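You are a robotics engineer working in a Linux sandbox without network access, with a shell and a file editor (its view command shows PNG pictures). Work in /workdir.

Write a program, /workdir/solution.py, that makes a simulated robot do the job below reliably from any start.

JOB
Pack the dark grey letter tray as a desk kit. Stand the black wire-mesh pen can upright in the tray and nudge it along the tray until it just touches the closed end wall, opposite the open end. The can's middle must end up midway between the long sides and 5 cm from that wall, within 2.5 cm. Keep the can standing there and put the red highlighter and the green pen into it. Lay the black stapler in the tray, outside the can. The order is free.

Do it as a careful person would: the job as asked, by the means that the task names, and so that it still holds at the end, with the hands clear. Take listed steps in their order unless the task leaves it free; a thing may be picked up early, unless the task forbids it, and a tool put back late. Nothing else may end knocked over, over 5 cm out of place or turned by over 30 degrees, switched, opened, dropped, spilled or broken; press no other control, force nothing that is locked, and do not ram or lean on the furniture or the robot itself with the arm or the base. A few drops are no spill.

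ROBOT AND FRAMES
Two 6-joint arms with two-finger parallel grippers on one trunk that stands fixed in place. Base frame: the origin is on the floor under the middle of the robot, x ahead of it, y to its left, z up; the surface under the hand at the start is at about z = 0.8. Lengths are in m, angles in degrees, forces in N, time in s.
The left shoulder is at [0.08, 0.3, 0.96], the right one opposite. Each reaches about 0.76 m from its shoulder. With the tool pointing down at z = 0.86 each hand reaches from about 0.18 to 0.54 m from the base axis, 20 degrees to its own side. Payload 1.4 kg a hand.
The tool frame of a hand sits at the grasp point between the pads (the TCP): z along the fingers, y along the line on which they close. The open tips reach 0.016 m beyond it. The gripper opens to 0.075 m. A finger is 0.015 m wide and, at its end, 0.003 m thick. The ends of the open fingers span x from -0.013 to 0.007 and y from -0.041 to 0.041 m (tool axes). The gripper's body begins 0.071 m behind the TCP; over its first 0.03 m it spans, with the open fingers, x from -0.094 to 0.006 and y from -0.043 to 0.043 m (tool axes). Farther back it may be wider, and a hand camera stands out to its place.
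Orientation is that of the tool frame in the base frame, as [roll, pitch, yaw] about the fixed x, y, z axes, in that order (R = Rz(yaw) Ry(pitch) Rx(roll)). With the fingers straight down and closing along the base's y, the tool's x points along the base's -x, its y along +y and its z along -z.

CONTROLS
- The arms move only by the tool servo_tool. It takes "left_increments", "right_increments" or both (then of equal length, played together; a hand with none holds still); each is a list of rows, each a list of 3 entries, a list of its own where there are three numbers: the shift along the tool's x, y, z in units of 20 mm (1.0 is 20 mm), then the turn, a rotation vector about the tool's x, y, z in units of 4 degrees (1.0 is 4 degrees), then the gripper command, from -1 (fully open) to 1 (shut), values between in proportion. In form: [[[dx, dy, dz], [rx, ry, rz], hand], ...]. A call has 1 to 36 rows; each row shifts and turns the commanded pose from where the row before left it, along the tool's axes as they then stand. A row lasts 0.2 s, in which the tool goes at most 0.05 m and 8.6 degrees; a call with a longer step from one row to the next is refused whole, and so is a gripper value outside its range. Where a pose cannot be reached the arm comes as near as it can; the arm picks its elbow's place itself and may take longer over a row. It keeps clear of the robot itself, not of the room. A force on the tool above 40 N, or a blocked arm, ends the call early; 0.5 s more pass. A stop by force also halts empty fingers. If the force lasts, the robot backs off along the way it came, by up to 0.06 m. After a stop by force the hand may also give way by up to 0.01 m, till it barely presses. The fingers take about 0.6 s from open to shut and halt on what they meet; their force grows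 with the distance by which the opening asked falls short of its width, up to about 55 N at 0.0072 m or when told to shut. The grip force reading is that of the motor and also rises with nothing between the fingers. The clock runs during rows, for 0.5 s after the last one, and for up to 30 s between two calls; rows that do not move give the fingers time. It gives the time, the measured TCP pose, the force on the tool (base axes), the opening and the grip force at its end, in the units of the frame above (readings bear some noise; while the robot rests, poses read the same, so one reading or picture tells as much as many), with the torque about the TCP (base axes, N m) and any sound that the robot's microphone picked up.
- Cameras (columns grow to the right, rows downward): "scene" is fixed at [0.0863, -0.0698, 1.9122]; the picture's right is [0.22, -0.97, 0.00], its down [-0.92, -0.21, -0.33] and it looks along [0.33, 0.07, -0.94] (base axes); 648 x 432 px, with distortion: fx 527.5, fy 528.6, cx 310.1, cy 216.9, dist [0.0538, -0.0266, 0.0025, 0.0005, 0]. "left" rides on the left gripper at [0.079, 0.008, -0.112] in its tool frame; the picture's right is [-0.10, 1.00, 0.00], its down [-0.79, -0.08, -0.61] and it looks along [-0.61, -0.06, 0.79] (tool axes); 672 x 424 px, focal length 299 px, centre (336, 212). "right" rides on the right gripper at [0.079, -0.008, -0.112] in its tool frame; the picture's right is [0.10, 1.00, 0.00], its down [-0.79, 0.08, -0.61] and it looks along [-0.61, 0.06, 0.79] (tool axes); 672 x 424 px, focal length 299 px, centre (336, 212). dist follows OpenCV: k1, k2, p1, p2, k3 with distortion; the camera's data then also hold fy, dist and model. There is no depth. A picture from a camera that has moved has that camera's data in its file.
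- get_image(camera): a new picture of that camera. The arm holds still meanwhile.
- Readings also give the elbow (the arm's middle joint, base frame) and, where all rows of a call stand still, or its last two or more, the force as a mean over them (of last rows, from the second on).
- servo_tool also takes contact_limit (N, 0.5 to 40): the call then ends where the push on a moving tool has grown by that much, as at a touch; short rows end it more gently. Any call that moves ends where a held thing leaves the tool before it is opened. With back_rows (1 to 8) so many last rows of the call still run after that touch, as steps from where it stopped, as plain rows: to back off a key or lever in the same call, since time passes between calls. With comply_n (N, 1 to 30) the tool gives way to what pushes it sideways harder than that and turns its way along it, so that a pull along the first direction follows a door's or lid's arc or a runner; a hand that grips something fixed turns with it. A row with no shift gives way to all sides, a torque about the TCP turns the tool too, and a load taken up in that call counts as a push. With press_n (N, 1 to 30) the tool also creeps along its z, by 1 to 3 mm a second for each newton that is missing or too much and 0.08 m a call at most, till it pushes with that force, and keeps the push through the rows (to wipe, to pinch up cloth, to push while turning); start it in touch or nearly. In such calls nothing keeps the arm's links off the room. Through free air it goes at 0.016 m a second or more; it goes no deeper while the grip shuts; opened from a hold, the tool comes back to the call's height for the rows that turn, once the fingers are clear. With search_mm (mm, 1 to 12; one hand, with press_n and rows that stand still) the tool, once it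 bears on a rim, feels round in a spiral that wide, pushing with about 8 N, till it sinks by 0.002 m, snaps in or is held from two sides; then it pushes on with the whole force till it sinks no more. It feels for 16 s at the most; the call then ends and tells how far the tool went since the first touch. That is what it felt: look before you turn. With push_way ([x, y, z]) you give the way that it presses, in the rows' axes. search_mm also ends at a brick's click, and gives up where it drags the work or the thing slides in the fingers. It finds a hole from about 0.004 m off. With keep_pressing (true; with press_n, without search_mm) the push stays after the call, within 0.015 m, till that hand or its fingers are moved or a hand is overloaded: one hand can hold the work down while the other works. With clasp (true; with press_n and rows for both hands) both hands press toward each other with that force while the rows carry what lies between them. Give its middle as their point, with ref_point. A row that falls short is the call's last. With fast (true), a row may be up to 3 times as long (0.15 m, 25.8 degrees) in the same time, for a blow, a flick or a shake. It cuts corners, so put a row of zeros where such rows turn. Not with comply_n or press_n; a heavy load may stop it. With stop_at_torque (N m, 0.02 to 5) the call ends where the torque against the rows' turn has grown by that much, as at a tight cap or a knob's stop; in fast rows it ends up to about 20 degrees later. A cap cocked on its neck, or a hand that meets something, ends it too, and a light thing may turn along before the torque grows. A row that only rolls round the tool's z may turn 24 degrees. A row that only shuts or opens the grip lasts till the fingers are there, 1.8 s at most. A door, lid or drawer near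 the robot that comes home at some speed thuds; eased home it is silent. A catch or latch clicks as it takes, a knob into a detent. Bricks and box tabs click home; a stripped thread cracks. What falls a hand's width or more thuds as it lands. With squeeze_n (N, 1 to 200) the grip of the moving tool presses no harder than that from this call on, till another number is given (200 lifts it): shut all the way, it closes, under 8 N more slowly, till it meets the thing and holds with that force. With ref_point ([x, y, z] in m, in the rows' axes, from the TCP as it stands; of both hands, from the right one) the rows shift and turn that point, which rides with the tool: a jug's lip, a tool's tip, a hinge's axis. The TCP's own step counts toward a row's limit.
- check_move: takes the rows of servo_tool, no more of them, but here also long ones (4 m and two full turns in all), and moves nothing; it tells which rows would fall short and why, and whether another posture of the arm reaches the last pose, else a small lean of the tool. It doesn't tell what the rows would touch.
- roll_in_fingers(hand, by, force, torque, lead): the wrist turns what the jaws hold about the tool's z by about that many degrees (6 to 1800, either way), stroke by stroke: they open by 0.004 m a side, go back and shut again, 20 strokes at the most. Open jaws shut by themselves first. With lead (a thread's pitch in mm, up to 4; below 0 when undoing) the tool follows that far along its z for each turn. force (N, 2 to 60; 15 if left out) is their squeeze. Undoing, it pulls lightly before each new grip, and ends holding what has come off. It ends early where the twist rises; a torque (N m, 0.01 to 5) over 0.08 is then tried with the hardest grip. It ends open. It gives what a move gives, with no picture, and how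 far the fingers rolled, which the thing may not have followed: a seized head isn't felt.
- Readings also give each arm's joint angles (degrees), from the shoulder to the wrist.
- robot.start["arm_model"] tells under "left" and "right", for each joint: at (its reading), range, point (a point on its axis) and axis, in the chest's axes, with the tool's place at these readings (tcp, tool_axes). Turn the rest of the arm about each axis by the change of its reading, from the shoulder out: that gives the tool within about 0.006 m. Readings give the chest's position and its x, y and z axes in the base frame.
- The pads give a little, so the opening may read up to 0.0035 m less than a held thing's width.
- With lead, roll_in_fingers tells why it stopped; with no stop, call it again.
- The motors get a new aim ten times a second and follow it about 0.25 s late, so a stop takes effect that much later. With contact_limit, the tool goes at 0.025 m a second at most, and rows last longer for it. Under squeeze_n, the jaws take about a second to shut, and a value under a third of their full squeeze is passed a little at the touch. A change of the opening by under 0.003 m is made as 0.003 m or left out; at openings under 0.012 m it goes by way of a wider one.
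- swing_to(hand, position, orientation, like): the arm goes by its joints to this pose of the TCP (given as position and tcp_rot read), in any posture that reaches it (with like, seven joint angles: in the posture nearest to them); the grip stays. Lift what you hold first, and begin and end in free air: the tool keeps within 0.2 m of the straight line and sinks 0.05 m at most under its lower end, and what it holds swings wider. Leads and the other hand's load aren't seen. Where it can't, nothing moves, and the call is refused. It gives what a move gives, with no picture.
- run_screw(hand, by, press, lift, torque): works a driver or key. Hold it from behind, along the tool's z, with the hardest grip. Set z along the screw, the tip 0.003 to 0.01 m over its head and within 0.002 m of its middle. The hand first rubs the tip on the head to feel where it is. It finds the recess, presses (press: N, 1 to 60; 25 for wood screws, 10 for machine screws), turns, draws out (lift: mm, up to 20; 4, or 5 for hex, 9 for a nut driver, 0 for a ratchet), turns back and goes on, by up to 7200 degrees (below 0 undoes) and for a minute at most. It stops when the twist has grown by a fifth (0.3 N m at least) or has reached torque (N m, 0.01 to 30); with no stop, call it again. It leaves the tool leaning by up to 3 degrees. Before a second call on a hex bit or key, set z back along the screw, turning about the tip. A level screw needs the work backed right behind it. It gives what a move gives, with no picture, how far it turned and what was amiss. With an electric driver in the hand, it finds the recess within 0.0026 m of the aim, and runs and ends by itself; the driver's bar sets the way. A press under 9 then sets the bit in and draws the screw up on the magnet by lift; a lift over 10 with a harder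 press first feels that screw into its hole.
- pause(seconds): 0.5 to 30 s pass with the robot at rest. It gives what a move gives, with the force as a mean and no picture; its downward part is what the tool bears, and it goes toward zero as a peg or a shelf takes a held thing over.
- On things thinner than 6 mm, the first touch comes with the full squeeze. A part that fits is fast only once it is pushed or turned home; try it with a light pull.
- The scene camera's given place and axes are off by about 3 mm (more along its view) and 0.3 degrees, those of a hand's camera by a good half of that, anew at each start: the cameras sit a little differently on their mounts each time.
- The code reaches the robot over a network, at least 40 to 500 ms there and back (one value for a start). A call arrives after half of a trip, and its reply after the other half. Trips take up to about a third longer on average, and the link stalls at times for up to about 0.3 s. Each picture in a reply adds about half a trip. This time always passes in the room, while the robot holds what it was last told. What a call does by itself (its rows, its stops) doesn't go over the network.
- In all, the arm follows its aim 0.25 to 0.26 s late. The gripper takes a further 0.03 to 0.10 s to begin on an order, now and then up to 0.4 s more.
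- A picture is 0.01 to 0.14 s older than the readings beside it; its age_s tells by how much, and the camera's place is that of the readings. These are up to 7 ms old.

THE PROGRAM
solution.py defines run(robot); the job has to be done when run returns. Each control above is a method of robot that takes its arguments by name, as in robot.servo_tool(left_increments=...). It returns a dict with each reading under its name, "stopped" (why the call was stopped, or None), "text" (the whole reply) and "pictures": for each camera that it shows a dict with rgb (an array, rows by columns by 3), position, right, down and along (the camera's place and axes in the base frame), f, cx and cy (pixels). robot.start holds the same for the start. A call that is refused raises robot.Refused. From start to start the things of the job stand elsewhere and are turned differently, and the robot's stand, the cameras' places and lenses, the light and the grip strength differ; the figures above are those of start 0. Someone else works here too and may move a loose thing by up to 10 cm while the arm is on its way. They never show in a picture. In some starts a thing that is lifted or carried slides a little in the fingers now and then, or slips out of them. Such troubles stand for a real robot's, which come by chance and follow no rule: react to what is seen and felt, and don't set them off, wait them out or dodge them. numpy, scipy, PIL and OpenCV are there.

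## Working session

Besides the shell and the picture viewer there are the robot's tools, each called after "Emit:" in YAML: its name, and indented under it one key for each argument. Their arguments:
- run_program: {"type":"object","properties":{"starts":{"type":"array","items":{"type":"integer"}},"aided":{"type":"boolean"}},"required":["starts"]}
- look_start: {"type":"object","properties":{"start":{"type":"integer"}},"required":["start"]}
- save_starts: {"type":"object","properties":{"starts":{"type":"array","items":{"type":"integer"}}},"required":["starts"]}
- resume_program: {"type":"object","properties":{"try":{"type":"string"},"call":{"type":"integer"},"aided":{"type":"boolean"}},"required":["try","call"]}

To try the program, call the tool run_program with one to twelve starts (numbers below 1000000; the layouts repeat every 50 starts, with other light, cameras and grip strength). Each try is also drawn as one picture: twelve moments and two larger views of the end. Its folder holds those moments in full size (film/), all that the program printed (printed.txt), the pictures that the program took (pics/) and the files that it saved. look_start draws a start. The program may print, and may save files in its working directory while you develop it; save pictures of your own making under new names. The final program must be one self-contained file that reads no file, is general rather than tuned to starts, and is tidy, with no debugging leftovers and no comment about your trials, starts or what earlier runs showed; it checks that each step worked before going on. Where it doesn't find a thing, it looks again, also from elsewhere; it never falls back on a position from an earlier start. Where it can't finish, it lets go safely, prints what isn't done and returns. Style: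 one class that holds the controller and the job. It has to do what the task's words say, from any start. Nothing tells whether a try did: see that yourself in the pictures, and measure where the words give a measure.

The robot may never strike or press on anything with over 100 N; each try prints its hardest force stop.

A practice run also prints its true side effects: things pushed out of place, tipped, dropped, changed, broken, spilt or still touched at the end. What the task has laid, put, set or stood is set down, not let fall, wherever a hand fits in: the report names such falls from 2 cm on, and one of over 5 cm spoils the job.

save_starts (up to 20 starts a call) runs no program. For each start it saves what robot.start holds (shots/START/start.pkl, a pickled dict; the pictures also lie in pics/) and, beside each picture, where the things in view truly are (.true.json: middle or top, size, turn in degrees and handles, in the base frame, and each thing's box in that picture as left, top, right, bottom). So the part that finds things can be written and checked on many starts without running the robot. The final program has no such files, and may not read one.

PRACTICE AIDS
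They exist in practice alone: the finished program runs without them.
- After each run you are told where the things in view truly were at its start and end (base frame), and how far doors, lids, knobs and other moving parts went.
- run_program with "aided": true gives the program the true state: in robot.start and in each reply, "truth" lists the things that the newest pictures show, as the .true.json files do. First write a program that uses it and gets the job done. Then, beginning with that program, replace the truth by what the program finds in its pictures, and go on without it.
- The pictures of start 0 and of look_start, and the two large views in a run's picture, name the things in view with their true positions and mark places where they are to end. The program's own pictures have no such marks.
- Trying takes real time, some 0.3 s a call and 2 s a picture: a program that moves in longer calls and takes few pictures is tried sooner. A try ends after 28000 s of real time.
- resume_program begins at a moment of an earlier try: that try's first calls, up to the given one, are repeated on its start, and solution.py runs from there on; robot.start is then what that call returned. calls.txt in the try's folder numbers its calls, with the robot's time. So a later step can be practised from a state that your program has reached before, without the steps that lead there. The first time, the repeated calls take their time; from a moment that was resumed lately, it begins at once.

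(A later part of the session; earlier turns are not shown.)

```bash
cd /workdir && cat src/c_vision.py
```

```text
    # ------------------------------------------------------------------ pictures

    @staticmethod
    def make_outlines():
        """Each thing's outline as probes: a cross-section, the edge's direction, the thickness behind it, a colour."""
        def section(x, radius, height):
            return circle(radius, x, 20)[:, [2, 0, 1]] + [0, 0, height]

        def rod(first, last, count, radius, colour):
            return [(section(x, radius, radius), [way, 0, 0], radius, colour)
                    for x in np.linspace(first, last, count) for way in (-1, 1)]

        def ends(first, last, radius, height, colour):
            return [(section(x, radius, height), [0, way, 0], 0.02, colour) for x, way in ((first, -1), (last, 1))] * 3

        length, width = TRAY_OUTSIDE - 0.001
        walls = ([(x, side * width, -side, 0) for side in (-1, 1) for x in np.linspace(-0.15, 0.15, 12)]
                 + [(length, y, 0, 1) for y in np.linspace(-0.105, 0.105, 10)] + [(-length, y, 0, -1) for y in (-0.108, 0.108)])
        tray = [([[x, y, TRAY_HEIGHT], point], [a, b, 0], 0.05, DARK) for x, y, a, b in walls
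                for point in ([x, y, TRAY_HEIGHT], [x - 0.006 * b, y + 0.006 * a, 0])]
        tray += [([[0.006 - length, y, 0], [0.005 - length, y, 0.02]], [0, -1, 0], 0.05, DARK) for y in np.linspace(-0.075, 0.075, 18)]
        can = []
        for x, y, _ in circle(1, 0, 24):
            rim = [[r * x, r * y, z] for r in (0.037, CAN_RADIUS) for z in (0.092, CAN_HEIGHT)]
            base = [[r * x, r * y, z] for r in (-CAN_RADIUS, CAN_RADIUS) for z in (0, 0.007)]
            can += [(rim, [-y, x, 0], 0.002, BLACK), (rim, [y, -x, 0], 0.002, BLACK), (base, [-y, x, 0], 0.02, BLACK)]
        stapler = []
        for x in np.linspace(-0.06, 0.06, 12):
            top, half = 0.0578 - 0.125 * x - 1.36 * x ** 2, 0.018 - 0.36 * x ** 2
            cut = ((0.0195, 0.002), (half, top - 0.011), (half - 0.0025, top - 0.007), (0.004, top))
            stapler += [([[x, side * y, z] for side in (-1, 1) for y, z in cut], [way, 0, 0], 0.019, BLACK) for way in (-1, 1)]
        for way, cut in ((-1, ((0.0755, 0.002), (0.07, 0.047), (0.0646, 0.055))), (1, ((0.075, 0.002), (0.073, 0.032), (0.067, 0.042)))):
            stapler += [(np.resize([[way * x, y, z] for x, z in cut], (8, 3)), [0, way, 0], 0.03, BLACK)
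                        for y in (-0.008, -0.003, 0.003, 0.008)]
        highlighter = (rod(-0.046, 0.01, 9, 0.0078, RED) + rod(0.023, 0.054, 5, 0.0083, RED)
                       + ends(-0.054, 0.06, 0.0056, 0.008, RED) + ends(0.018, 0.0145, 0, 0.015, RED))
        pen = (rod(-0.052, -0.019, 6, 0.0045, GREEN) + rod(-0.006, 0.018, 5, 0.0048, GREEN) + rod(0.029, 0.05, 4, 0.005, BLACK)
               + ends(-0.06, 0.022, 0.0035, 0.005, GREEN))
        probes = dict(tray=tray, can=can, stapler=stapler, highlighter=highlighter, pen=pen)
        return {name: Record(**dict(zip(('points', 'along', 'depth', 'colour'), map(np.array, zip(*rows)))))
                for name, rows in probes.items()}

    def white(self, camera):
        """The colour that the pale table top has in a camera."""
        rgb = self.robot.start['pictures'][camera]['rgb'].reshape(-1, 3).astype(np.float32)
        pale = rgb[np.ptp(rgb, axis=1) <= 0.2 * rgb.mean(1)]
        return np.median(pale[pale.mean(1) >= np.percentile(pale.mean(1), 60)], 0)

    def look(self, arm=None):
        """A view from the scene camera or from a hand: its true pose, three colour maps and what the robot hides."""
        camera = arm.name if arm else 'scene'
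        picture = self.robot.get_image(camera=camera)['pictures'][camera]
        rgb, focal, centre = picture['rgb'].astype(np.float32), picture['f'], (picture['cx'], picture['cy'])
        if 'dist' in picture:
            lens, ideal = [np.array([[focal, 0, centre[0]], [0, fy, centre[1]], [0, 0, 1]]) for fy in (picture.get('fy', focal), focal)]
            maps = cv2.initUndistortRectifyMap(lens, np.array(picture['dist'], float), None, ideal, rgb.shape[1::-1], cv2.CV_32FC1)
            rgb = cv2.remap(rgb, *maps, cv2.INTER_CUBIC, borderMode=cv2.BORDER_REPLICATE).clip(0, 255)
        rgb = cv2.GaussianBlur(rgb, (0, 0), 0.6) / self.white(camera)
        red, green, blue = np.moveaxis(rgb + 0.03, 2, 0)
        given = shift(picture['position'])
        given[:3, :3] = np.transpose([picture['right'], picture['down'], picture['along']])
        light = np.minimum(rgb.mean(2), 0.8) + 0.03
        bluish = np.clip((cv2.GaussianBlur(2 * blue / (red + green), (0, 0), 0.8) - 1.025) / 0.07, 0, 1)
        view = Record(close=bool(arm), focal=focal, centre=np.array(centre), pose=given, blurred={}, maps=np.array([
            light, light + (0.83 - light) * bluish, np.minimum(np.maximum(green, blue) / red, 0.95),
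            np.minimum(np.maximum(red, blue) / green, 0.97) ** 2], np.float32))
        if arm:
            view.angles, view.mount = self.measure(arm) - arm.offset, inv(self.read_tool(arm)) @ given
            view.pose = self.camera_pose(arm, view, arm.offset)
        view.hidden = self.robot_mask(view)
        return view

    def camera_pose(self, arm, view, offset):
        return self.forward(arm, view.angles + offset) @ view.mount

    @staticmethod
    def project(view, points, camera=None):
        """Pixels of points; those behind the camera land far outside the picture."""
        points = np.asarray(points, float)
        local = apply(inv(view.pose if camera is None else camera), points.reshape(-1, 3)).reshape(points.shape)
        return local[..., :2] / np.maximum(local[..., 2:], 1e-3) * view.focal + view.centre

    def paint(self, view, mask, centres, radius):
        """Marks the hull of some balls in a mask."""
        around = circle(radius, 0, 8) @ view.pose[:3, :3].T
        centres = centres[apply(inv(view.pose), centres)[:, 2] > 0.02]
        if len(centres):
            pixels = self.project(view, centres[:, None] + around).reshape(-1, 2)
            cv2.fillConvexPoly(mask, cv2.convexHull(pixels.clip(-9000, 9000).astype(np.int32)), 1)

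    def robot_mask(self, view):
        mask = np.zeros(view.maps.shape[1:], np.uint8)
        for arm in self.arms:
            angles = self.measure(arm)
            tool = self.forward(arm, angles)
            own = norm(spot(view.pose) - spot(tool)) < 0.16
            parts = self.arm_parts(arm, angles)[:1 if own else None]
            fingers = apply(tool, self.finger_points(self.reading[arm.name + '_opening'], 8))
            for centres, radius in parts + [(finger, 0) for finger in np.split(fingers, 2)]:
                self.paint(view, mask, centres, radius + (0.004 if own else 0.012))
            if arm.load:
                centres, radius = self.balls(arm.load.name)
                self.paint(view, mask, apply(tool @ inv(arm.load.grasp), centres), radius + 0.006)
        return mask

    # ------------------------------------------------------------------ finding things

    @staticmethod
    def trace(view, outline, frames, cameras=None):
        """For things at the frames: each probe's pixel, its outward normal, its depth and its outermost point."""
        local = (inv(view.pose if cameras is None else cameras) @ frames).astype(np.float32)
        points = apply(local, outline.points.reshape(-1, 3).astype(np.float32)).reshape((-1,) + outline.points.shape)
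        depth = np.maximum(points[..., 2], 0.01)
        x, y = points[..., 0] / depth, points[..., 1] / depth
        along = outline.along.astype(np.float32) @ np.swapaxes(local[:, :3, :3], 1, 2)
        normal = np.stack([y[..., 0] * along[..., 2] - along[..., 1], along[..., 0] - x[..., 0] * along[..., 2]], -1)
        normal /= norm(normal, axis=-1, keepdims=True) + 1e-6
        outermost = (x * normal[..., :1] + y * normal[..., 1:]).argmax(-1)[..., None]
        pixels = np.concatenate([np.take_along_axis(axis, outermost, -1) for axis in (x, y)], -1)
        return pixels * view.focal + view.centre, normal, depth[..., 0], outline.points[np.arange(x.shape[1]), outermost[..., 0]]

    @staticmethod
    def sample(view, pixels, colour, blur=0):
        """Map values at pixels; not a number where the robot hides them or the picture ends."""
        if blur not in view.blurred:
            maps = np.array([cv2.GaussianBlur(layer, (0, 0), blur) if blur else layer for layer in view.maps])
            maps[:, view.hidden > 0] = maps[:, 0] = maps[:, -1] = np.nan
            view.blurred[blur] = maps.reshape(-1, maps.shape[2])
        rows = view.maps.shape[1]
        x, y = pixels[..., 0].clip(-9, 9000), pixels[..., 1].clip(0, rows - 1) + colour * rows
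        return cv2.remap(view.blurred[blur], x.astype(np.float32), y.astype(np.float32), cv2.INTER_LINEAR, borderValue=np.nan)

    def screened(self, eye, name, points):
        """Which points of a thing the tray's walls or the can hide from a camera at `eye`."""
        line = eye - points
        hidden = np.zeros(line.shape[:-1], bool)
        resting = self.resting()

        def up_to(height):
            return line * np.clip((TABLE + height - points[..., 2:]) / np.maximum(line[..., 2:], 1e-3), 0, 1)

        if name != 'tray' and 'tray' in resting:
            start, end = [apply(inv(resting['tray']), point)[..., :2] for point in (points, points + up_to(TRAY_HEIGHT))]
            inside = (np.abs(start) < TRAY_OUTSIDE).all(-1)
            hidden = (inside != (np.abs(end) < TRAY_OUTSIDE).all(-1)) & ~(inside & (end[..., 0] < -TRAY_OUTSIDE[0]))
        if name != 'can' and 'can' in resting and upright(resting['can']):
            middle, way = (spot(resting['can']) - points)[..., :2], up_to(CAN_HEIGHT)[..., :2]
            share = np.clip((middle * way).sum(-1) / ((way * way).sum(-1) + 1e-9), 0, 1)
            hidden |= (norm(middle - share[..., None] * way, axis=-1) < CAN_RADIUS) & (points[..., 2] < TABLE + CAN_HEIGHT)
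        return hidden

    def match(self, view, name, frames, gap, cameras=None):
        """How well the thing's outline fits at each frame (0 to 1), looking `gap` pixels to both sides, and the share seen."""
        outline = self.outlines[name]
        pixels, normal, depth, points = self.trace(view, outline, frames, cameras)
        blur = round(gap / 3, 1) if gap > 2 else 0
        inward = np.minimum(gap, outline.depth * view.focal / depth)[..., None]
        outer = self.sample(view, pixels + gap * normal, outline.colour, blur)
        inner = self.sample(view, pixels - inward * normal, outline.colour, blur)
        contrast = np.clip(1.5 * (outer - inner) / np.maximum(outer, inner), -0.3, 1)
        seen = np.isfinite(contrast) & ~self.screened(spot(view.pose), name, apply(frames, points))
        return np.where(seen, contrast, 0.2).mean(1), seen.mean(1)

    def judge(self, view, name, frame, gap):
        """A fit: its frame, how well all of the outline and the part in view fit, and whether that will do."""
        (whole,), (seen,) = self.match(view, name, frame[None], gap)
        score = (whole - 0.2 * (1 - seen)) / max(seen, 0.01)
        return Record(frame=frame, whole=whole, score=score, seen=seen, sure=score > LOOKS[name].sure and seen > 0.12)

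    def climb(self, score, spread, gaps, count=120, rounds=5):
        """Maximises score(changes, gap) over changes of about `spread`, from coarse gaps to fine ones."""
        best, scatter = np.zeros(len(spread)), np.diag(np.square(spread))
        for gap in np.repeat(gaps, rounds):
            tries = self.random.multivariate_normal(best, scatter, count, method='eigh')
            tries[0] = best
            elite = tries[np.argsort(-score(tries, gap))[:count // 6]]
            scatter = 0.3 * scatter + 0.7 * (elite - best).T @ (elite - best) / len(elite)
            best = np.average(elite, 0, np.arange(len(elite), 0, -1))
        return best

    def refine(self, view, name, frame, reach, turn, pull=0.002):
        """The best fit within about `reach` and `turn` of a frame."""
        scale = view.focal / norm(spot(frame) - spot(view.pose))
        fine = max(1.5, 0.0015 * scale)
        spread = np.array([reach, reach, 1e-6, 1e-6 if name == 'can' and upright(frame) else turn])

        def score(changes, gap):
            return self.match(view, name, displaced(frame, changes), gap)[0] - pull * ((changes / spread) ** 2).sum(1)

        best = self.climb(score, spread, np.geomspace(max(fine, 0.9 * reach * scale), fine, 3))
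        return self.judge(view, name, displaced(frame, best), fine)

    def search(self, view, name, middle=WORKPLACE, reach=0.5, fallen=False):
        """The best few fits of a thing around a place. A wide search skips the places that lack its colour."""
        look = FALLEN_CAN if fallen else LOOKS[name]
        steps = np.arange(-reach, reach, look.step)
        cells = np.stack(np.meshgrid(middle[0] + steps, middle[1] + steps, [TABLE], indexing='ij'), -1)[:, :, 0]
        cells[..., 2] += TRAY_FLOOR * (name != 'tray') * self.in_tray(cells)
        value = self.sample(view, self.project(view, cells + [0, 0, look.height]), look.colour)
        kernel = cv2.getStructuringElement(cv2.MORPH_ELLIPSE, (2 * int(look.core / look.step) + 1,) * 2)
        likely = cv2.filter2D((value < look.level).astype(np.float32), -1, kernel / kernel.sum()) > look.fill
        cells = cells[(likely | (reach <= NEAR)) & (cells[..., 0] > 0.18)]
        if not len(cells):
            return []
        index, yaw = grid(np.arange(len(cells)), np.arange(0., 360, look.turn))
        frames = pose(*cells[index].T, yaw) @ (pose(-CAN_HEIGHT / 2, 0, CAN_RADIUS, pitch=90) if fallen else np.eye(4))
        gap = max(2, 0.9 * look.step * view.focal / norm(spot(frames).mean(0) - spot(view.pose)))
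        score = np.concatenate([self.match(view, name, part, gap)[0] for part in np.array_split(frames, len(frames) // 2000 + 1)])
        fits = []
        while len(fits) < 5 and score.max() > -1:
            best = frames[score.argmax()]
            fits.append(self.refine(view, name, best, look.step, look.turn / 2, 0))
            for seen in (best, fits[-1].frame):
                alike = (frames[:, :3, :3] * seen[:3, :3]).sum((1, 2)) > 2.6
                score[alike & (norm(spot(frames) - spot(seen), axis=1) < 0.03)] = -1
        return sorted(fits, key=lambda fit: -fit.whole)

    def find_in_can(self, view, name):
        """The fit of a pen that stands in the can, scored by the share of its coloured part that shows, or None."""
        length, width, _ = SIZES[name]
        radius = (CAN_BORE - width / 2) * self.random.uniform(0, 1, (2, 4000)) ** 0.3
        turn = self.random.uniform(0, 2 * np.pi, (2, 4000))
        foot, rim = np.stack([radius * np.cos(turn), radius * np.sin(turn), 0 * turn + [[CAN_FLOOR], [CAN_HEIGHT]]], -1)
        axis = (rim - foot) / norm(rim - foot, axis=1, keepdims=True)
        along = axis * self.random.choice([-1, 1], (4000, 1))
        frames = (self.things['can'] @ shift(foot + length / 2 * axis)
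                  @ pose(yaw=bearing(along), pitch=-np.degrees(np.arcsin(along[:, 2]))) @ pose(z=-width / 2))
        points = np.linspace([-0.055, 0, width / 2], [0.055 if name == 'highlighter' else 0.02, 0, width / 2], 20)
        value = self.sample(view, self.project(view, apply(frames, points)), LOOKS[name].colour)
        score = np.clip(np.nan_to_num(LOOKS[name].level + 0.15 - value) / 0.25, 0, 1).mean(1)
        return Record(frame=frames[score.argmax()], score=score.max()) if score.max() > 0.3 else None

    def find_resting(self, view, name, middle, reach, wrong):
        """The best fit of a thing on the table or in the tray, the more like its last pose the better, or None."""
        known = self.things.get(name)
        origin, leash = (WORKPLACE, 0.35) if known is None else (spot(known), 0.12)

        def worth(fit):
            away = norm((spot(fit.frame) - origin)[:2])
            alike = 1 if known is None else fit.frame[:3, 0] @ known[:3, 0]
            if fit.seen < 0.3 or name == 'tray' and alike < 0.5 or any(norm(spot(fit.frame) - place) < 0.02 for place in wrong):
                return 0
            bonus = (away < 0.01) * (0.04 + 0.06 * (alike > 0.98)) - 1.5 * max(away - leash, 0)
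            return min(fit.score, fit.whole + 0.15) + bonus - 0.04 * (not upright(fit.frame))

        fits = self.search(view, name, middle, reach)
        if known is not None:
            fits += self.search(view, name, origin, NEAR) + [self.refine(view, name, known, 0.005, 3)]
            stayed = [worth(fit) for fit in fits if norm(spot(fit.frame) - origin) < 0.01]
            if name == 'can' and max(stayed, default=0) < LOOKS[name].found + 0.1:
                fits += self.search(view, name, middle, min(reach, 0.35), fallen=True)
        best = max(fits, key=worth, default=None)
        return best if best and worth(best) > LOOKS[name].found else None

    def locate(self, view, name, middle=WORKPLACE, reach=0.5, wrong=()):
        """Looks for a thing in a view, but not at the `wrong` places, and notes where it is. Returns whether it was found."""
        inside = None
        if name in SIZES and 'can' in self.done:
            inside = self.find_in_can(view, name) if view.close and name in PENS else None
            view = Record(**{**vars(view), 'blurred': {}, 'hidden': view.hidden.copy()})
            top = circle(0.06, 0.135, 12) if name in PENS else circle(CAN_RADIUS, CAN_HEIGHT, 12)
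            self.paint(view, view.hidden, apply(self.things['can'], np.vstack([circle(CAN_RADIUS, 0, 12), top])), 0.004)
        fit = self.find_resting(view, name, middle, reach, wrong) or inside
        if not fit:
            return False
        if name == 'tray':
            for other, frame in self.things.items():
                if other != name and self.in_tray(spot(frame)):
                    self.things[other] = fit.frame @ inv(self.things[name]) @ frame
        self.things[name] = fit.frame
        if fit is inside:
            self.done.add(name)
        elif name in PENS:
            self.done.discard(name)
        return True

    def map_clutter(self, view):
        """Notes how far each table cell is from anything dark or coloured that is not one of the job's things."""
        ours = np.zeros_like(view.hidden)
        for name, frame in self.things.items():
            corners = np.stack(grid([-1, 1], [-1, 1], [0, 1]), -1) * [*TRAY_OUTSIDE, TRAY_HEIGHT]
            centres, radius = (corners, 0) if name == 'tray' else self.balls(name)
            self.paint(view, ours, apply(frame, centres), radius + 0.012)
        cells = np.stack(np.meshgrid(np.arange(120) / 100, np.arange(-70, 70) / 100, [TABLE + 0.01], indexing='ij'), -1)[:, :, 0]
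        pixels = self.project(view, cells)
        dark, red, green = [self.sample(view, pixels, colour) for colour in (DARK, RED, GREEN)]
        other = ~((dark > 0.5) & (red > 0.8) & (green > 0.75)) & (cells[..., 0] > self.front - 0.03)
        other &= cv2.remap(ours, *np.moveaxis(pixels, -1, 0).astype(np.float32), cv2.INTER_NEAREST) == 0
        other = cv2.morphologyEx(other.astype(np.uint8), cv2.MORPH_OPEN, np.ones((2, 2), np.uint8))
        self.clutter = cv2.distanceTransform(1 - other, cv2.DIST_L2, 5) / 100

    def from_clutter(self, points):
        """The level distance of points from the clutter."""
        cell = np.clip(np.round(points[..., :2] * 100).astype(int) + [0, 70], 0, np.subtract(self.clutter.shape, 1))
        return self.clutter[cell[..., 0], cell[..., 1]] - 0.005

    # ------------------------------------------------------------------ hand cameras

    def landmarks(self, name):
        """Some points on a thing's outline."""
        return apply(self.things[name], self.outlines[name].points[::4, 1])

    def viewpoint(self, arm, name, points, near=None):
        """A free posture, close to `near`, with a good view of a thing's points and of some of the tray."""
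        view, middle = self.look(arm), np.mean(points, 0)
        leash = 40
        if near is None:
            near, leash = np.array([bearing(middle - arm.root), 25, 70, 45, 0, 0]), 150
        spread = np.outer(self.random.choice([0.25, 0.5, 1, 2], 8000), [8, 14, 18, 22, 14, 20])
        angles = np.vstack([near, self.random.normal(near, spread)]).clip(LOWEST, HIGHEST)
        tools = self.forward(arm, angles)
        cameras = tools @ view.mount
        view.hidden = cv2.dilate(np.pad(view.hidden[1:-1, 1:-1], 1, constant_values=1), np.ones((31, 31)))

        def share(name, points):
            local = apply(inv(cameras), points)
            pixels = local[..., :2] / np.maximum(local[..., 2:], 1e-3) * view.focal + view.centre
            seen = np.isfinite(self.sample(view, pixels, DARK))
            return (seen & ~self.screened(spot(cameras)[:, None], name, points)).mean(1)

        shown, line = share(name, points), spot(cameras) - middle
        distance = norm(line, axis=1)
        steepness = line[:, 2] / distance
        cost = norm((angles - near) * POSTURE_WEIGHTS, axis=1) / leash + distance / 0.3
        cost += 4 * np.maximum(0.55 - steepness, 0) - steepness - 4 * shown
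        if 'tray' in self.things:
            cost -= 2.5 * np.minimum(share('tray', self.landmarks('tray')), 0.4)
        if arm.load and arm.load.name not in PENS:
            cost += 3 * norm(tools[:, 2, :3] - tools[0, 2, :3], axis=1)
        high = spot(tools)[:, 2] > min(spot(tools[0])[2] - 0.001, TABLE + 0.14)
        good = np.flatnonzero(high & (self.leeway(arm, tools) > 2) & (shown > 0.1))
        good = good[np.argsort(cost[good])[:1000]]
        gap = self.clearance(arm, angles[good])
        if not np.any(gap > 0.02):
            raise RuntimeError('the %s hand has no place to look from' % arm.name)
        return angles[good[np.argmin(cost[good] + 40 * np.maximum(0.04 - gap, 0) + 100 * (gap <= 0.02))]]

    def show(self, arm, name, near=None):
        """Shows a thing to the hand camera and sights it. Returns the view."""
        self.travel(arm, self.viewpoint(arm, name, self.landmarks(name), near))
        return self.sight(arm, name)

    def find_edges(self, view, name, frame):
        """The outline's points that lie near a clear edge, their normals and where along these the edge is."""
        outline = self.outlines[name]
        pixels, normal, _, points = [part[0] for part in self.trace(view, outline, frame[None])]
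        steps = np.arange(-5, 5.1, 0.5)
        profile = self.sample(view, pixels[:, None] + steps[:, None] * normal[:, None], outline.colour[:, None])
        rise = profile[:, 4:] - profile[:, :-4]
        good = np.isfinite(rise).all(1) & (np.nan_to_num(rise).max(1) > 0.1) & ~self.screened(spot(view.pose), name, apply(frame, points))
        weight = np.maximum(rise[good] - 0.6 * rise[good].max(1, keepdims=True), 0)
        return points[good], normal[good], (pixels * normal).sum(1)[good] + weight @ steps[2:-2] / weight.sum(1)

    def misses(self, view, edges, frame, camera=None):
        """How far a thing at a frame misses the edges found, with far misses counting less."""
        points, normal, found = edges
        miss = (self.project(view, apply(frame, points), camera) * normal).sum(1) - found
        return miss / (1 + (miss / 2) ** 2) ** 0.35 / 2.5

    def sight(self, arm, target, alone=False):
        """Corrects the arm's offsets and the things' places by a hand's view. Returns the view with each thing's fit.

        The offsets drift with the posture, so the doubt about them grows on the way from one sighting to the next.
        """
        view = self.look(arm)
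        away = 0 if arm.sighted is None else norm((view.angles - arm.sighted) * POSTURE_WEIGHTS)
        root = np.linalg.cholesky(arm.doubt + np.diag(OFFSET_DRIFT ** 2) * min(0.1 + away / 50, 2))
        frames = {name: frame for name, frame in self.resting().items()
                  if (name == target or not alone) and self.match(view, name, frame[None], 2)[1] > 0.1}

        def camera(scaled):
            return self.camera_pose(arm, view, arm.offset + scaled @ root.T)

        def score(scaled, gap):
            cameras = camera(scaled)
            return sum(self.match(view, name, frame[None], gap, cameras)[0] * (1 if name in (target, 'tray') else 0.4)
                       for name, frame in frames.items()) - 0.004 * (scaled ** 2).sum(1)

        tries = np.array([self.climb(score, np.full(6, size), gaps, 200, 5)
                          for size, gaps in ((1.5, (24, 12, 6, 3)), (1, (16, 8, 4, 2.5)), (0.7, (8, 5, 3, 2.5)))])
        scaled = tries[score(tries, 3).argmax()]
        view.pose = camera(scaled)
        view.fits = {name: self.refine(view, name, frame, 0.002, 1, 0.01) for name, frame in frames.items()}
        edges = {name: self.find_edges(view, name, fit.frame) for name, fit in view.fits.items() if fit.sure}
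        if sum(len(points) for points, _, _ in edges.values()) < 12:
            view.pose = camera(np.zeros(6))
            return view

        def places(values):
            return {name: displaced(frames[name], change * [0.002, 0.002, 0.0007, 0.3 if name == 'tray' else 1.5])
                    for name, change in zip(edges, values[6:].reshape(-1, 4))}

        def errors(values):
            eye = camera(values[:6])
            return np.concatenate([values] + [self.misses(view, edges[name], frame, eye)
                                              for name, frame in places(values).items()])

        best = least_squares(errors, np.r_[scaled, np.zeros(4 * len(edges))], max_nfev=20)
        for name, frame in places(best.x).items():
            self.things[name] = pose(z=frames[name][2, 3] - frame[2, 3]) @ frame
        arm.offset, arm.angles = arm.offset + root @ best.x[:6], arm.angles + root @ best.x[:6]
        arm.doubt, arm.sighted = root @ inv(best.jac.T @ best.jac)[:6, :6] @ root.T, view.angles
        view.pose = camera(np.zeros(6))
        return view

    def sight_load(self, arm):
        """Raises if the load is gone. Returns how far it has moved in the fingers, which only a can shows clearly."""
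        load = arm.load
        if load.name != 'can':
            if self.reading[arm.name + '_opening'] < SIZES[load.name][1] / 3:
                raise RuntimeError('the %s is not in the fingers' % load.name)
            return 0
        arm.load = None
        view = self.look(arm)
        arm.load = load
        tool = self.forward(arm, self.measure(arm))

        def frames(scaled):
            return tool @ pose(*(scaled * [0.004, 0.001, 0.003, 2, 7, 4]).T) @ inv(load.planned)

        def score(scaled, gap):
            return self.match(view, 'can', frames(scaled), gap)[0] - 0.004 * (scaled ** 2).sum(1)

        tries = np.array([self.climb(score, np.ones(6), gaps, 200) for gaps in ((30, 14, 7, 4), (14, 8, 5, 4))])
        scaled = tries[score(tries, 4).argmax()]
        fit, believed = self.judge(view, 'can', frames(scaled), 4), tool @ inv(load.grasp)
        if not fit.sure:
            raise RuntimeError('the can is not in the fingers')
        if fit.score < self.judge(view, 'can', believed, 4).score + 0.06:
            return 0
        edges = self.find_edges(view, 'can', fit.frame)
        best = least_squares(lambda values: np.r_[values, 5 * self.misses(view, edges, frames(values))], scaled)
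        load.grasp = inv(frames(best.x)) @ tool
        return norm(np.subtract(*apply(np.array([frames(best.x), believed]), self.balls('can')[0])), axis=1).max()

    def resting(self):
        """The things that rest on the table or on the tray's floor."""
        away = [arm.load.name for arm in self.arms if arm.load] + [name for name in PENS if name in self.done]
        return {name: frame for name, frame in self.things.items() if name not in away}
```

```bash
cd /workdir && cat src/d_job.py | head -c 29000
```

```text
    # ------------------------------------------------------------------ grasps and places

    def grasps(self, name):
        """Tool poses in the thing's frame, what each costs, and its cost if the thing is only set down again."""
        tip = DOWN @ pose(z=-FINGERTIP)
        if name == 'can':
            tilt, side = grid(np.arange(0, 73, 4.), [-1, 1])
            depth = np.interp(tilt, [0, 25, 45, 65, 72], [0.022, 0.025, 0.025, 0.018, 0.014])
            ahead = np.interp(tilt, [0, 25, 45, 65, 72], [-0.01, 0, 0.013, 0.024, 0.027])
            cost = ((tilt - 25) / 35) ** 2
            return pose(ahead, side * 0.037, CAN_HEIGHT - depth, pitch=-tilt) @ tip, cost
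        length, width, _ = SIZES[name]
        if name == 'stapler':
            heading, along, lean = grid([0, 180], [-0.04, -0.026, -0.012, 0, 0.015, 0.03], [-20, -10, 0, 10, 20, 30, 38, 44, 49, 53, 57])
            height = np.interp(lean, [30, 53], [0.026, 0.034])
            cost = ((along - 0.004) / 0.03) ** 2 + (lean / 55) ** 2
            return pose(yaw=heading) @ pose(along, 0, height, pitch=-lean) @ tip, cost
        end = length / 2 - (0.023 if name == 'pen' else 0.018)
        heading, along, lean, aside = grid([0, 180], [end, 0], [-24, -16, -8, 0, 12, 24, 36, 46], [-14, -7, 0, 7, 14])
        sine = np.abs(np.sin(np.radians([aside, lean])))
        depth = width / 2 - (width / 2 + 0.003) * sine[0] - 0.005 * sine[1]
        cost = (aside / (500 * width + 6)) ** 2 + (lean / 50) ** 2
        return pose(z=width / 2, yaw=heading, roll=aside) @ pose(along, 0, -depth, pitch=-lean) @ tip, cost

    def rate_stands(self, arm, name, frames, grasps, held):
        """Cost [grasp, frame] of taking or setting down a thing at the frames, the tool poses and the ways out."""
        handling = HANDLING[name]
        spins = pose(yaw=np.arange(0, 360, 12 if name == 'can' else 360))[:, None, None]
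        tools = frames @ spins @ grasps[:, None]
        ways = handling.lift * np.where(upright(frames)[:, None], [0, 0, 1], 0.6 * frames[:, :3, 2] + [0, 0, 0.2])
        width, touch = handling.release if held else handling.opening, ('table', 'floor', name)
        cost = self.rate(arm, tools, width, touch, name if held else None, grasps[:, None], ways)
        if not upright(frames).all():
            cost += self.rate(arm, tools, width, (name,)) / 4 + self.rate(arm, shift(ways) @ tools, width, (name,)) / 4
        best = cost.argmin(0)[None]
        return (np.take_along_axis(cost, best, 0)[0], np.take_along_axis(tools, best[..., None, None], 0)[0],
                np.broadcast_to(ways, cost.shape[1:] + (3,)))

    def free_side(self, arm):
        """Where in the can a pen goes: away from the other pen or, if it is the first, away from the hand."""
        can, sides = spot(self.things['can']), circle(0.011, 0, 24)
        taken = [apply(self.things[name], self.balls(name)[0]) for name in PENS if name in self.done] or [arm.root[None]]
        return sides[norm((can + sides[:, None] - taken[0])[..., :2], axis=-1).min(1).argmax()]

    def rate_insertions(self, arm, name, grasps, count):
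        """Cost [grasp, try] of holding a pen in the can with its tip on the bottom, the tool poses and the ways out.

        The tip passes the rim close to the middle, a little on the hand's side, as a pen droops away from the hand.
        """
        length, width, _ = SIZES[name]
        can = spot(self.things['can'])
        heading = bearing(can - arm.root)
        ends = apply(inv(grasps), [[-length / 2, 0, width / 2], [length / 2, 0, width / 2]])
        tip = ends[np.arange(len(ends)), ends[..., 0].argmax(1)]
        down = (2 * tip - ends.sum(1)) / length
        hanging = pose(pitch=-np.degrees(np.arctan2(down[:, 0], down[:, 2]))) @ DOWN @ shift(-(tip - 0.045 * down))
        turn, pitch, roll = np.random.default_rng(1).normal(0, [20, 10, 6], (count, 3)).T
        frames = pose(*(can + self.free_side(arm) + [0, 0, CAN_FLOOR + 0.049]), heading + turn, pitch, roll)
        ways = spot(pose(*can, heading) @ pose(-0.004, 0, CAN_HEIGHT)) - spot(frames @ pose(z=-0.045))
        ways = np.broadcast_to(0.115 * ways / norm(ways, axis=1, keepdims=True), (len(grasps), count, 3))
        tools = frames @ hanging[:, None]
        cost = self.rate(arm, tools, HANDLING[name].release, ('pens', 'floor', 'table'), way=ways)
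        return cost + (pitch ** 2 + roll ** 2) / 18 ** 2, tools, ways

    def rate_can_goals(self, arm, grasps):
        """Rates standing the can in the tray; it may lean a little at first, as it settles by itself."""
        places, costs = self.can_stands
        index, lean = grid(np.arange(len(places)), [0, -4, 4, -8, -12])
        x, y, z = apply(self.things['tray'], places)[index].T
        frames = pose(x, y, z + CAN_RADIUS * np.abs(np.sin(np.radians(lean))), np.degrees(np.arctan2(y - arm.root[1], x - arm.root[0])), lean)
        cost, tools, ways = self.rate_stands(arm, 'can', frames, grasps, True)
        return cost + costs[index] + (lean / 7) ** 2, tools, ways

    def rate_stapler_goals(self, arm, grasps, count):
        """Rates laying the stapler in the tray, narrowing in on the best spots, which the arm keeps for next time.

        A spot is x, y and turn in the tray, a lean, and a little height that the stapler has left to settle by itself.
        """
        centres, radius = self.balls('stapler')
        high = np.array([0.13, 0.085, 180, 12, 0.01])
        spots = np.vstack([arm.spots, self.random.uniform(-high, high, (12 * count, 5)) * [1, 1, 1, 0.5, 1]])
        rounds = []
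        for spread in (0.3, 0.15, 0.08, 0.04, 0):
            x, y, yaw, lean, hover = spots.T
            height = np.maximum(hover, 0) + SIZES['stapler'][0] / 2 * np.abs(np.sin(np.radians(lean)))
            frames = pose(x, y, TRAY_FLOOR + height, yaw, lean)
            settled = apply(self.things['tray'] @ pose(x, y, TRAY_FLOOR, yaw), centres)
            gap = self.distance(settled, ('table', 'floor', 'stapler')).min(1) - radius
            keep = np.flatnonzero(self.in_tray(settled).all(1) & (gap > 0.008) & (height < 0.018))[:count + len(arm.spots)]
            cost, tools, ways = self.rate_stands(arm, 'stapler', self.things['tray'] @ frames[keep], grasps, True)
            cost += (np.maximum(1 - gap / 0.04, 0) ** 2 + (height / 0.009) ** 2)[keep]
            rounds.append((cost, tools, ways, spots[None, keep]))
            cost, tools, ways, (spots,) = [np.concatenate(part, 1) for part in zip(*rounds)]
            best = spots[np.argsort(cost.min(0))[:8]]
            rated, spots = spots, self.random.normal(np.tile(best, (count, 1)), spread * high * [1, 1, 0.5, 3, 4])
        arm.spots = rated[np.unique(cost.argmin(1)[cost.min(1) < UNFIT])]
        return cost, tools, ways

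    def rate_goals(self, arm, name, grasps):
        """Cost [grasp, try] of bringing a thing to where the job wants it, the tool poses and the ways out."""
        count = 40 if len(grasps) > 1 else 300
        if name in PENS:
            return self.rate_insertions(arm, name, grasps, count)
        return self.rate_can_goals(arm, grasps) if name == 'can' else self.rate_stapler_goals(arm, grasps, 2 * count)

    def free_stands(self, name, count):
        """Frames on bare table, among the job's things, where a thing can wait for a new grasp."""
        x, y, yaw = self.random.uniform([self.front, -0.25, 0], [0.62, 0.3, 360], (40 * count, 3)).T
        frames = pose(x, y, TABLE, yaw)
        centres, radius = self.balls(name)
        points = apply(frames, centres)
        gap = self.distance(points, ('table', name)).min(1) - radius
        good = (gap > 0.03) & (points[..., 0].min(1) > self.front) & (self.from_clutter(points).min(1) > radius + 0.03)
        reach = np.max([norm((spot(frames) - arm.root)[:, :2], axis=1) for arm in self.arms], 0)
        order = np.argsort(reach + self.random.uniform(0, 0.12, len(reach)))
        return frames[order[good[order]][:count]]

    def plan(self, name):
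        """The arm to take a thing, its grasps with their further costs, and a place to wait if one move won't do."""
        grasps, own = self.grasps(name)
        if name == 'can':
            self.can_stands = self.rate_can_stands()
        takes = [own + self.rate_stands(arm, name, self.things[name][None], grasps, False)[0][:, 0] for arm in self.arms]
        goals = [self.rate_goals(arm, name, grasps)[0].min(1, initial=np.inf) for arm in self.arms]
        totals = [(take + goal).min() for take, goal in zip(takes, goals)]
        side = int(np.argmin(totals))
        cost, plan = totals[side], Record(arm=self.arms[side], grasps=grasps, further=own + goals[side], stands=None)
        if cost > 3:
            stands = self.free_stands(name, 30 if name == 'can' else 250)
            rates = [self.rate_stands(arm, name, stands, grasps, False)[0] for arm in self.arms]
            second = np.min([((own + goal)[:, None] + rate).min(0) for goal, rate in zip(goals, rates)], 0)
            for arm, take, rate in zip(self.arms, takes, rates):
                both = (take[:, None] + rate).min(0) + second + 1.5
                if both.min(initial=np.inf) < cost:
                    best = both.argmin()
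                    cost, plan = both[best], Record(arm=arm, grasps=grasps, further=own + rate[:, best], stands=stands[[best]])
        if cost > 1.5 * UNFIT:
            raise RuntimeError('found no way to move the ' + name)
        plan.cost = cost
        return plan

    # ------------------------------------------------------------------ steps

    def doubted(self, name):
        """Whether a hand has missed a thing at the place where it is believed to be."""
        return any(name == other and norm(spot(self.things[name]) - place) < 0.012 for other, place in self.doubts)

    def confirm(self, arm, view, name):
        """Raises if a hand's view shows that a thing has gone. A place that has been doubted and checked is trusted."""
        fit = view.fits.get(name)
        if fit and fit.seen > 0.25 and fit.score < 0.15 and not self.doubted(name):
            arm.doubt = arm.doubt + np.diag(OFFSET_SPREAD ** 2) / 4
            self.doubts.append((name, spot(self.things[name])))
            raise RuntimeError('the %s hand does not see the %s where it was' % (arm.name, name))

    def approach(self, arm, name, tool, way):
        """Goes to the free end of the way to a tool pose at a thing, making sure that nothing has been moved.

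        Returns a function that gives the run of poses down to the thing, wherever that is then believed to be.
        """
        tie = inv(self.things[name]) @ tool

        def run():
            return self.way_out(arm, self.things[name] @ tie, way)[::-1]

        self.confirm(arm, self.show(arm, name, self.inverse(arm, run()[0])), name)
        self.travel(arm, self.inverse(arm, run()[0]))
        view = self.look()
        for other, frame in self.resting().items():
            fit = self.refine(view, other, frame, 0.004, 2)
            if self.scores.get(other, 0) > LOOKS[other].found and fit.seen > 0.6 and fit.score < 0.5 * self.scores[other]:
                raise RuntimeError('the %s is no longer where it was' % other)
        return run

    def short_of(self, arm, poses):
        """How far the hand stands short of the last of some poses, along the way that they take."""
        way = spot(poses[0]) - spot(poses[-1])
        return (spot(self.forward(arm, self.measure(arm))) - spot(poses[-1])) @ way / norm(way)

    def land(self, arm, poses, press):
        """Follows the last part of a run to `press` beyond its end. Returns how far the hand ends short of the end."""
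        self.slide(arm, poses[10:14], 0.008)
        self.slide(arm, pose(z=[0, -press / 2, -press]) @ poses[13:], 0.006, press > 0)
        return self.short_of(arm, poses[12:])

    def descend(self, arm, name, run, press):
        """Follows a run down, sighting the thing on the way, and lands. Returns how far the hand ends short."""
        for leg, pace, limit in ((slice(0, 7), 0.012, 0.015), (slice(6, 11), 0.008, 0.025)):
            self.slide(arm, run()[leg], pace)
            if name:
                if self.short_of(arm, run()[leg]) > limit:
                    arm.lag = np.zeros(6)
                    raise RuntimeError('the %s hand met something on its way down' % arm.name)
                self.confirm(arm, self.sight(arm, name), name)
        return self.land(arm, run(), press)

    def pinch(self, arm, name, run):
        """Comes down on a lying pen till the fingertips feel the table, and shuts them. Returns the opening."""
        short, poses = self.descend(arm, name, run, 0.006), run()
        if 0.005 < short < 0.022:
            # The table came early, so the pen lies nearer to the hand camera than it looked.
            line = poses[-1, :3, :3] @ HAND_CAMERA
            poses = shift(line * short / line[2]) @ poses
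            self.slide(arm, poses[:9:-1])
            short = self.land(arm, poses, 0.006)
        if short > 0.014:
            raise RuntimeError('the fingers met something on the way to the ' + name)
        opening = self.jaws(arm, 0, squeeze_n=HANDLING[name].squeeze)
        for lift in (0.001, 0.004):
            # A fingertip that has caught on an edge comes free when it no longer presses down.
            if opening > SIZES[name][1] + 0.007:
                self.slide(arm, np.array([self.forward(arm, arm.angles), pose(z=short + lift) @ poses[-1]]), 0.004, True)
                opening = self.jaws(arm, 0)
        return opening

    def pick(self, name, plan):
        """Takes a thing and lifts it."""
        arm, handling = plan.arm, HANDLING[name]
        cost, tools, ways = self.rate_stands(arm, name, self.things[name][None], plan.grasps, False)
        best = np.argmin(cost[:, 0] + plan.further)
        self.jaws(arm, handling.opening)
        run = self.approach(arm, name, tools[best, 0], ways[best, 0])
        if name in PENS:
            opening = self.pinch(arm, name, run)
        elif self.descend(arm, name, run, 0) < 0.014:
            opening = self.jaws(arm, 0, squeeze_n=handling.squeeze)
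        else:
            raise RuntimeError('the fingers met something on the way to the ' + name)
        if opening > 0.02 if name == 'can' else abs(opening - SIZES[name][1]) > 0.007:
            self.jaws(arm, handling.opening)
            raise RuntimeError('the fingers missed the ' + name)
        arm.load = Record(name=name, grasp=plan.grasps[best], planned=plan.grasps[best], origin=self.things[name])
        self.withdraw(arm, [0, 0, handling.lift])
        self.sight_load(arm)

    def unload(self, arm):
        """Notes that the load has left the fingers where it is now."""
        frame = self.forward(arm, self.measure(arm)) @ inv(arm.load.grasp)
        middle = apply(frame, self.balls(arm.load.name)[0]).mean(0)
        self.things[arm.load.name] = pose(*middle[:2], TABLE + TRAY_FLOOR * self.in_tray(middle[None])[0], bearing(frame[:3, 0]))
        arm.load = None

    def choose_place(self, arm, stands, limit=1.5 * UNFIT):
        """The tool pose that sets the load down at its goal, or on the best of the stands, and the way out from it."""
        name, grasp = arm.load.name, arm.load.grasp[None]
        cost, tools, ways = self.rate_goals(arm, name, grasp) if stands is None else self.rate_stands(arm, name, stands, grasp, True)
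        if cost.min(initial=np.inf) > limit:
            raise RuntimeError('found no way to set the %s down' % name)
        best = np.argmin(cost[0] + norm(self.inverse(arm, tools[0]) - arm.angles, axis=1) / 200)
        return tools[0, best], ways[0, best]

    def put(self, arm, stands):
        """Sets the load down at its goal, or on one of the stands, choosing anew if it has slid in the fingers."""
        anchor = 'can' if stands is None and arm.load.name in PENS else 'tray'
        for _ in range(3):
            tool, way = self.choose_place(arm, stands)
            run = self.approach(arm, anchor, tool, way)
            if self.sight_load(arm) < 0.008:
                break
        self.descend(arm, anchor, run, 0.004 if anchor == 'can' else 0.006)
        self.release(arm, way)

    def set_aside(self, arm):
        """Puts the load back where and as it was taken, or on bare table, without relying on the hand camera."""
        self.rise(arm)
        arm.load.grasp = arm.load.planned
        view = self.look()
        for name, frame in self.resting().items():
            if name == 'tray' or not self.in_tray(spot(frame)):
                self.locate(view, name)
        stands = np.concatenate([[arm.load.origin], self.free_stands(arm.load.name, 100)])
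        tool, way = self.choose_place(arm, stands, 5 * UNFIT)
        run = self.way_out(arm, tool, way)[::-1]
        self.travel(arm, self.inverse(arm, run[0]))
        self.descend(arm, None, lambda: run, 0.01)
        self.release(arm, way)

    def release(self, arm, way):
        name = arm.load.name
        self.unload(arm)
        self.jaws(arm, HANDLING[name].release)
        self.withdraw(arm, way)

    def move(self, name):
        """Carries a thing to its goal, or to a place from where that can be done."""
        plan = self.plan(name)
        self.pick(name, plan)
        self.put(plan.arm, plan.stands)
        if plan.stands is None:
            self.done.add(name)

    @staticmethod
    def contacts(points, lateral, top):
        """Where along x the middle of a can at y = `lateral` stands when each point meets it; -1 if it never does."""
        ahead, aside, up = np.moveaxis(points, -1, 0)
        chord = CAN_RADIUS ** 2 - (aside - lateral) ** 2
        return np.where((chord > 0) & (up < top), ahead + np.sqrt(np.abs(chord)), -1)

    def rate_pushers(self, arm, frame, length, settings):
        """Costs and poses of hands behind the can, in a frame under the can with x along the push.

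        Each row of `settings` holds tilt, swing, roll, opening and height of the tips. A good hand meets
        the can at two places, which keeps it on course even if the height is a little off, and meets it squarely.
        """
        tilt, swing, roll, width, height = settings.T
        heading = bearing(spot(frame) - arm.root) - bearing(frame[:3, 0]) - swing / 3
        tools = pose(0, 0, height, heading, -tilt, swing) @ DOWN @ pose(z=-FINGERTIP, yaw=roll)
        cost = np.full(len(tools), np.inf)
        near = np.flatnonzero(self.leeway(arm, frame @ pose(x=-0.035) @ tools) > -8)
        fingers = apply(tools[near], self.finger_points(width[near], 20)).astype(np.float32)
        laterals = np.arange(-0.032, 0.033, 0.002, np.float32)
        curves = np.array([[self.contacts(fingers, lateral, CAN_HEIGHT + error).max(1) for lateral in laterals]
                           for error in (-0.004, 0.004)])
        guides = (np.minimum(curves[:, :-8], curves[:, 8:]) - curves[:, 4:-4]).min(0)
        best, each = guides.argmax(0) + 4, np.arange(len(near))
        guide, lateral, (short, tall) = guides.max(0), laterals[best], curves[:, best, each]
        level = fingers[each, self.contacts(fingers, lateral[:, None], CAN_HEIGHT).argmax(1), 2]
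        ramp = (tall - short) / 0.008
        good = (guide > 0.0005) & (guide < 0.008) & (ramp < 2.2) & (np.abs(short) < 0.1)
        tools[near] = pose(-(short + tall) / 2, -lateral) @ tools[near]
        near = near[good]
        cost[near] = (0.6 * ramp ** 2 + (level / 0.09) ** 2 + 1.5 * np.maximum(1 - guide / 0.003, 0) ** 2)[good]
        cost[near] += self.rate(arm, frame @ pose(x=-RUN_UP) @ tools[near], width[near], ('can', 'pens', 'table')) / 2
        cost[near] += self.rate(arm, frame @ pose(x=length) @ tools[near], width[near], ('can', 'pens', 'table'))
        return cost, tools

    def push_end(self, aside):
        return spot(self.things['tray'] @ pose(CAN_AT_WALL + OVERSHOOT, aside, TRAY_FLOOR))

    def plan_push(self, start, aside=0):
        """The best hand to push a can from `start` to the closed end, `aside` of its middle, with pose and opening."""
        end = self.push_end(aside)
        frame, length = pose(*start[:2], end[2], bearing(end - start)), norm((end - start)[:2])
        low, high = np.array([[0, -55, -112, 0.025, 0.03], [85, 55, 112, 0.06, CAN_HEIGHT - 0.008]])
        believed, self.things['can'] = self.things['can'], frame
        options = []
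        for arm in self.arms:
            settings = self.random.uniform(low, high, (4000, 5))
            for spread in (0.1, 0.05, 0.025, 0):
                cost, tools = self.rate_pushers(arm, frame, length, settings)
                best = np.argsort(cost)[:12]
                options.append(Record(cost=cost[best[0]] + (aside / 0.008) ** 2, arm=arm, tool=frame @ tools[best[0]],
                                      width=settings[best[0], 3], way=frame[:3, 0], aside=aside))
                settings = np.clip(self.random.normal(np.tile(settings[best], (30, 1)), spread * (high - low)), low, high)
        self.things['can'] = believed
        return min(options, key=lambda option: option.cost)

    def rate_can_stands(self):
        """Places in the tray from which the can may be nudged home, and the cost of each nudge."""
        places, costs = [], []
        for slant, length in ((0, 0.068), (0, 0.05), (30, 0.068), (-30, 0.068), (52, 0.072), (-52, 0.072)):
            places.append(spot(pose(CAN_AT_WALL, 0, TRAY_FLOOR, slant) @ pose(-length)))
            push = self.plan_push(apply(self.things['tray'], places[-1])[0])
            costs.append(min(push.cost, UNFIT) + (slant / 35) ** 2 + 0.5 * (length < 0.06))
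        return np.array(places), np.array(costs) - min(costs)

    def shortfall(self, push):
        """How far the hand, as it truly stands, leaves the can short of the end of a push."""
        tool = inv(pose(*self.push_end(push.aside), bearing(push.way))) @ self.forward(push.arm, self.measure(push.arm))
        return -self.contacts(apply(tool, self.finger_points(push.width, 20)), 0, CAN_HEIGHT).max()

    def can_is_home(self, gap):
        """Whether the can stands midway between the long sides and within `gap` of the closed end."""
        x, y, _ = spot(inv(self.things['tray']) @ self.things['can'])
        return x > CAN_AT_WALL - gap and abs(y) < 0.012 + gap

    def nudge(self):
        """Pushes the standing can along the tray until it meets the closed end; stands it anew if it can't be pushed."""
        start = spot(self.things['can'])
        x, y, _ = spot(inv(self.things['tray']) @ self.things['can'])
        asides = np.r_[0, -0.008, 0.008, y + (CAN_AT_WALL + OVERSHOOT - x) * np.array([-1.4, -0.6, 0, 0.6, 1.4])]
        push = min((self.plan_push(start, aside) for aside in asides if abs(aside) < 0.016), key=lambda push: push.cost)
        if push.cost > 4 and self.can_is_home(LOOSE_TOUCH):
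            self.done.add('nudge')
        elif push.cost < UNFIT:
            self.push_can(push, start)
            self.done.add('nudge')
        else:
            self.move('can')

    def push_can(self, push, start):
        arm, lift = push.arm, [0, 0, TABLE + CAN_HEIGHT + 0.06 - spot(push.tool)[2]]
        self.jaws(arm, push.width)
        run = self.approach(arm, 'can', shift(-RUN_UP * push.way) @ push.tool, lift)
        if self.descend(arm, 'can', run, 0) > 0.014:
            raise RuntimeError('the fingers met something beside the can')
        way = max(((self.push_end(push.aside) - place) * [1, 1, 0] for place in (start, spot(self.things['can']))), key=norm)
        poses = shift(np.linspace(0, way + RUN_UP * push.way, 16)) @ run()[-1]
        self.slide(arm, poses[:4], 0.005)
        self.slide(arm, poses[3:12], 0.005)
        self.slide(arm, poses[11:], 0.003, True)
        short = self.shortfall(push) - OVERSHOOT
        if 0.001 < short < 0.015:
            self.slide(arm, shift(np.linspace(0, (short + 0.002) * push.way, 4)) @ poses[-1], 0.003, True)
        self.things['can'] = self.things['tray'] @ pose(CAN_AT_WALL, push.aside, TRAY_FLOOR)
        self.withdraw(arm, -0.012 * push.way)
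        self.withdraw(arm, lift)
```

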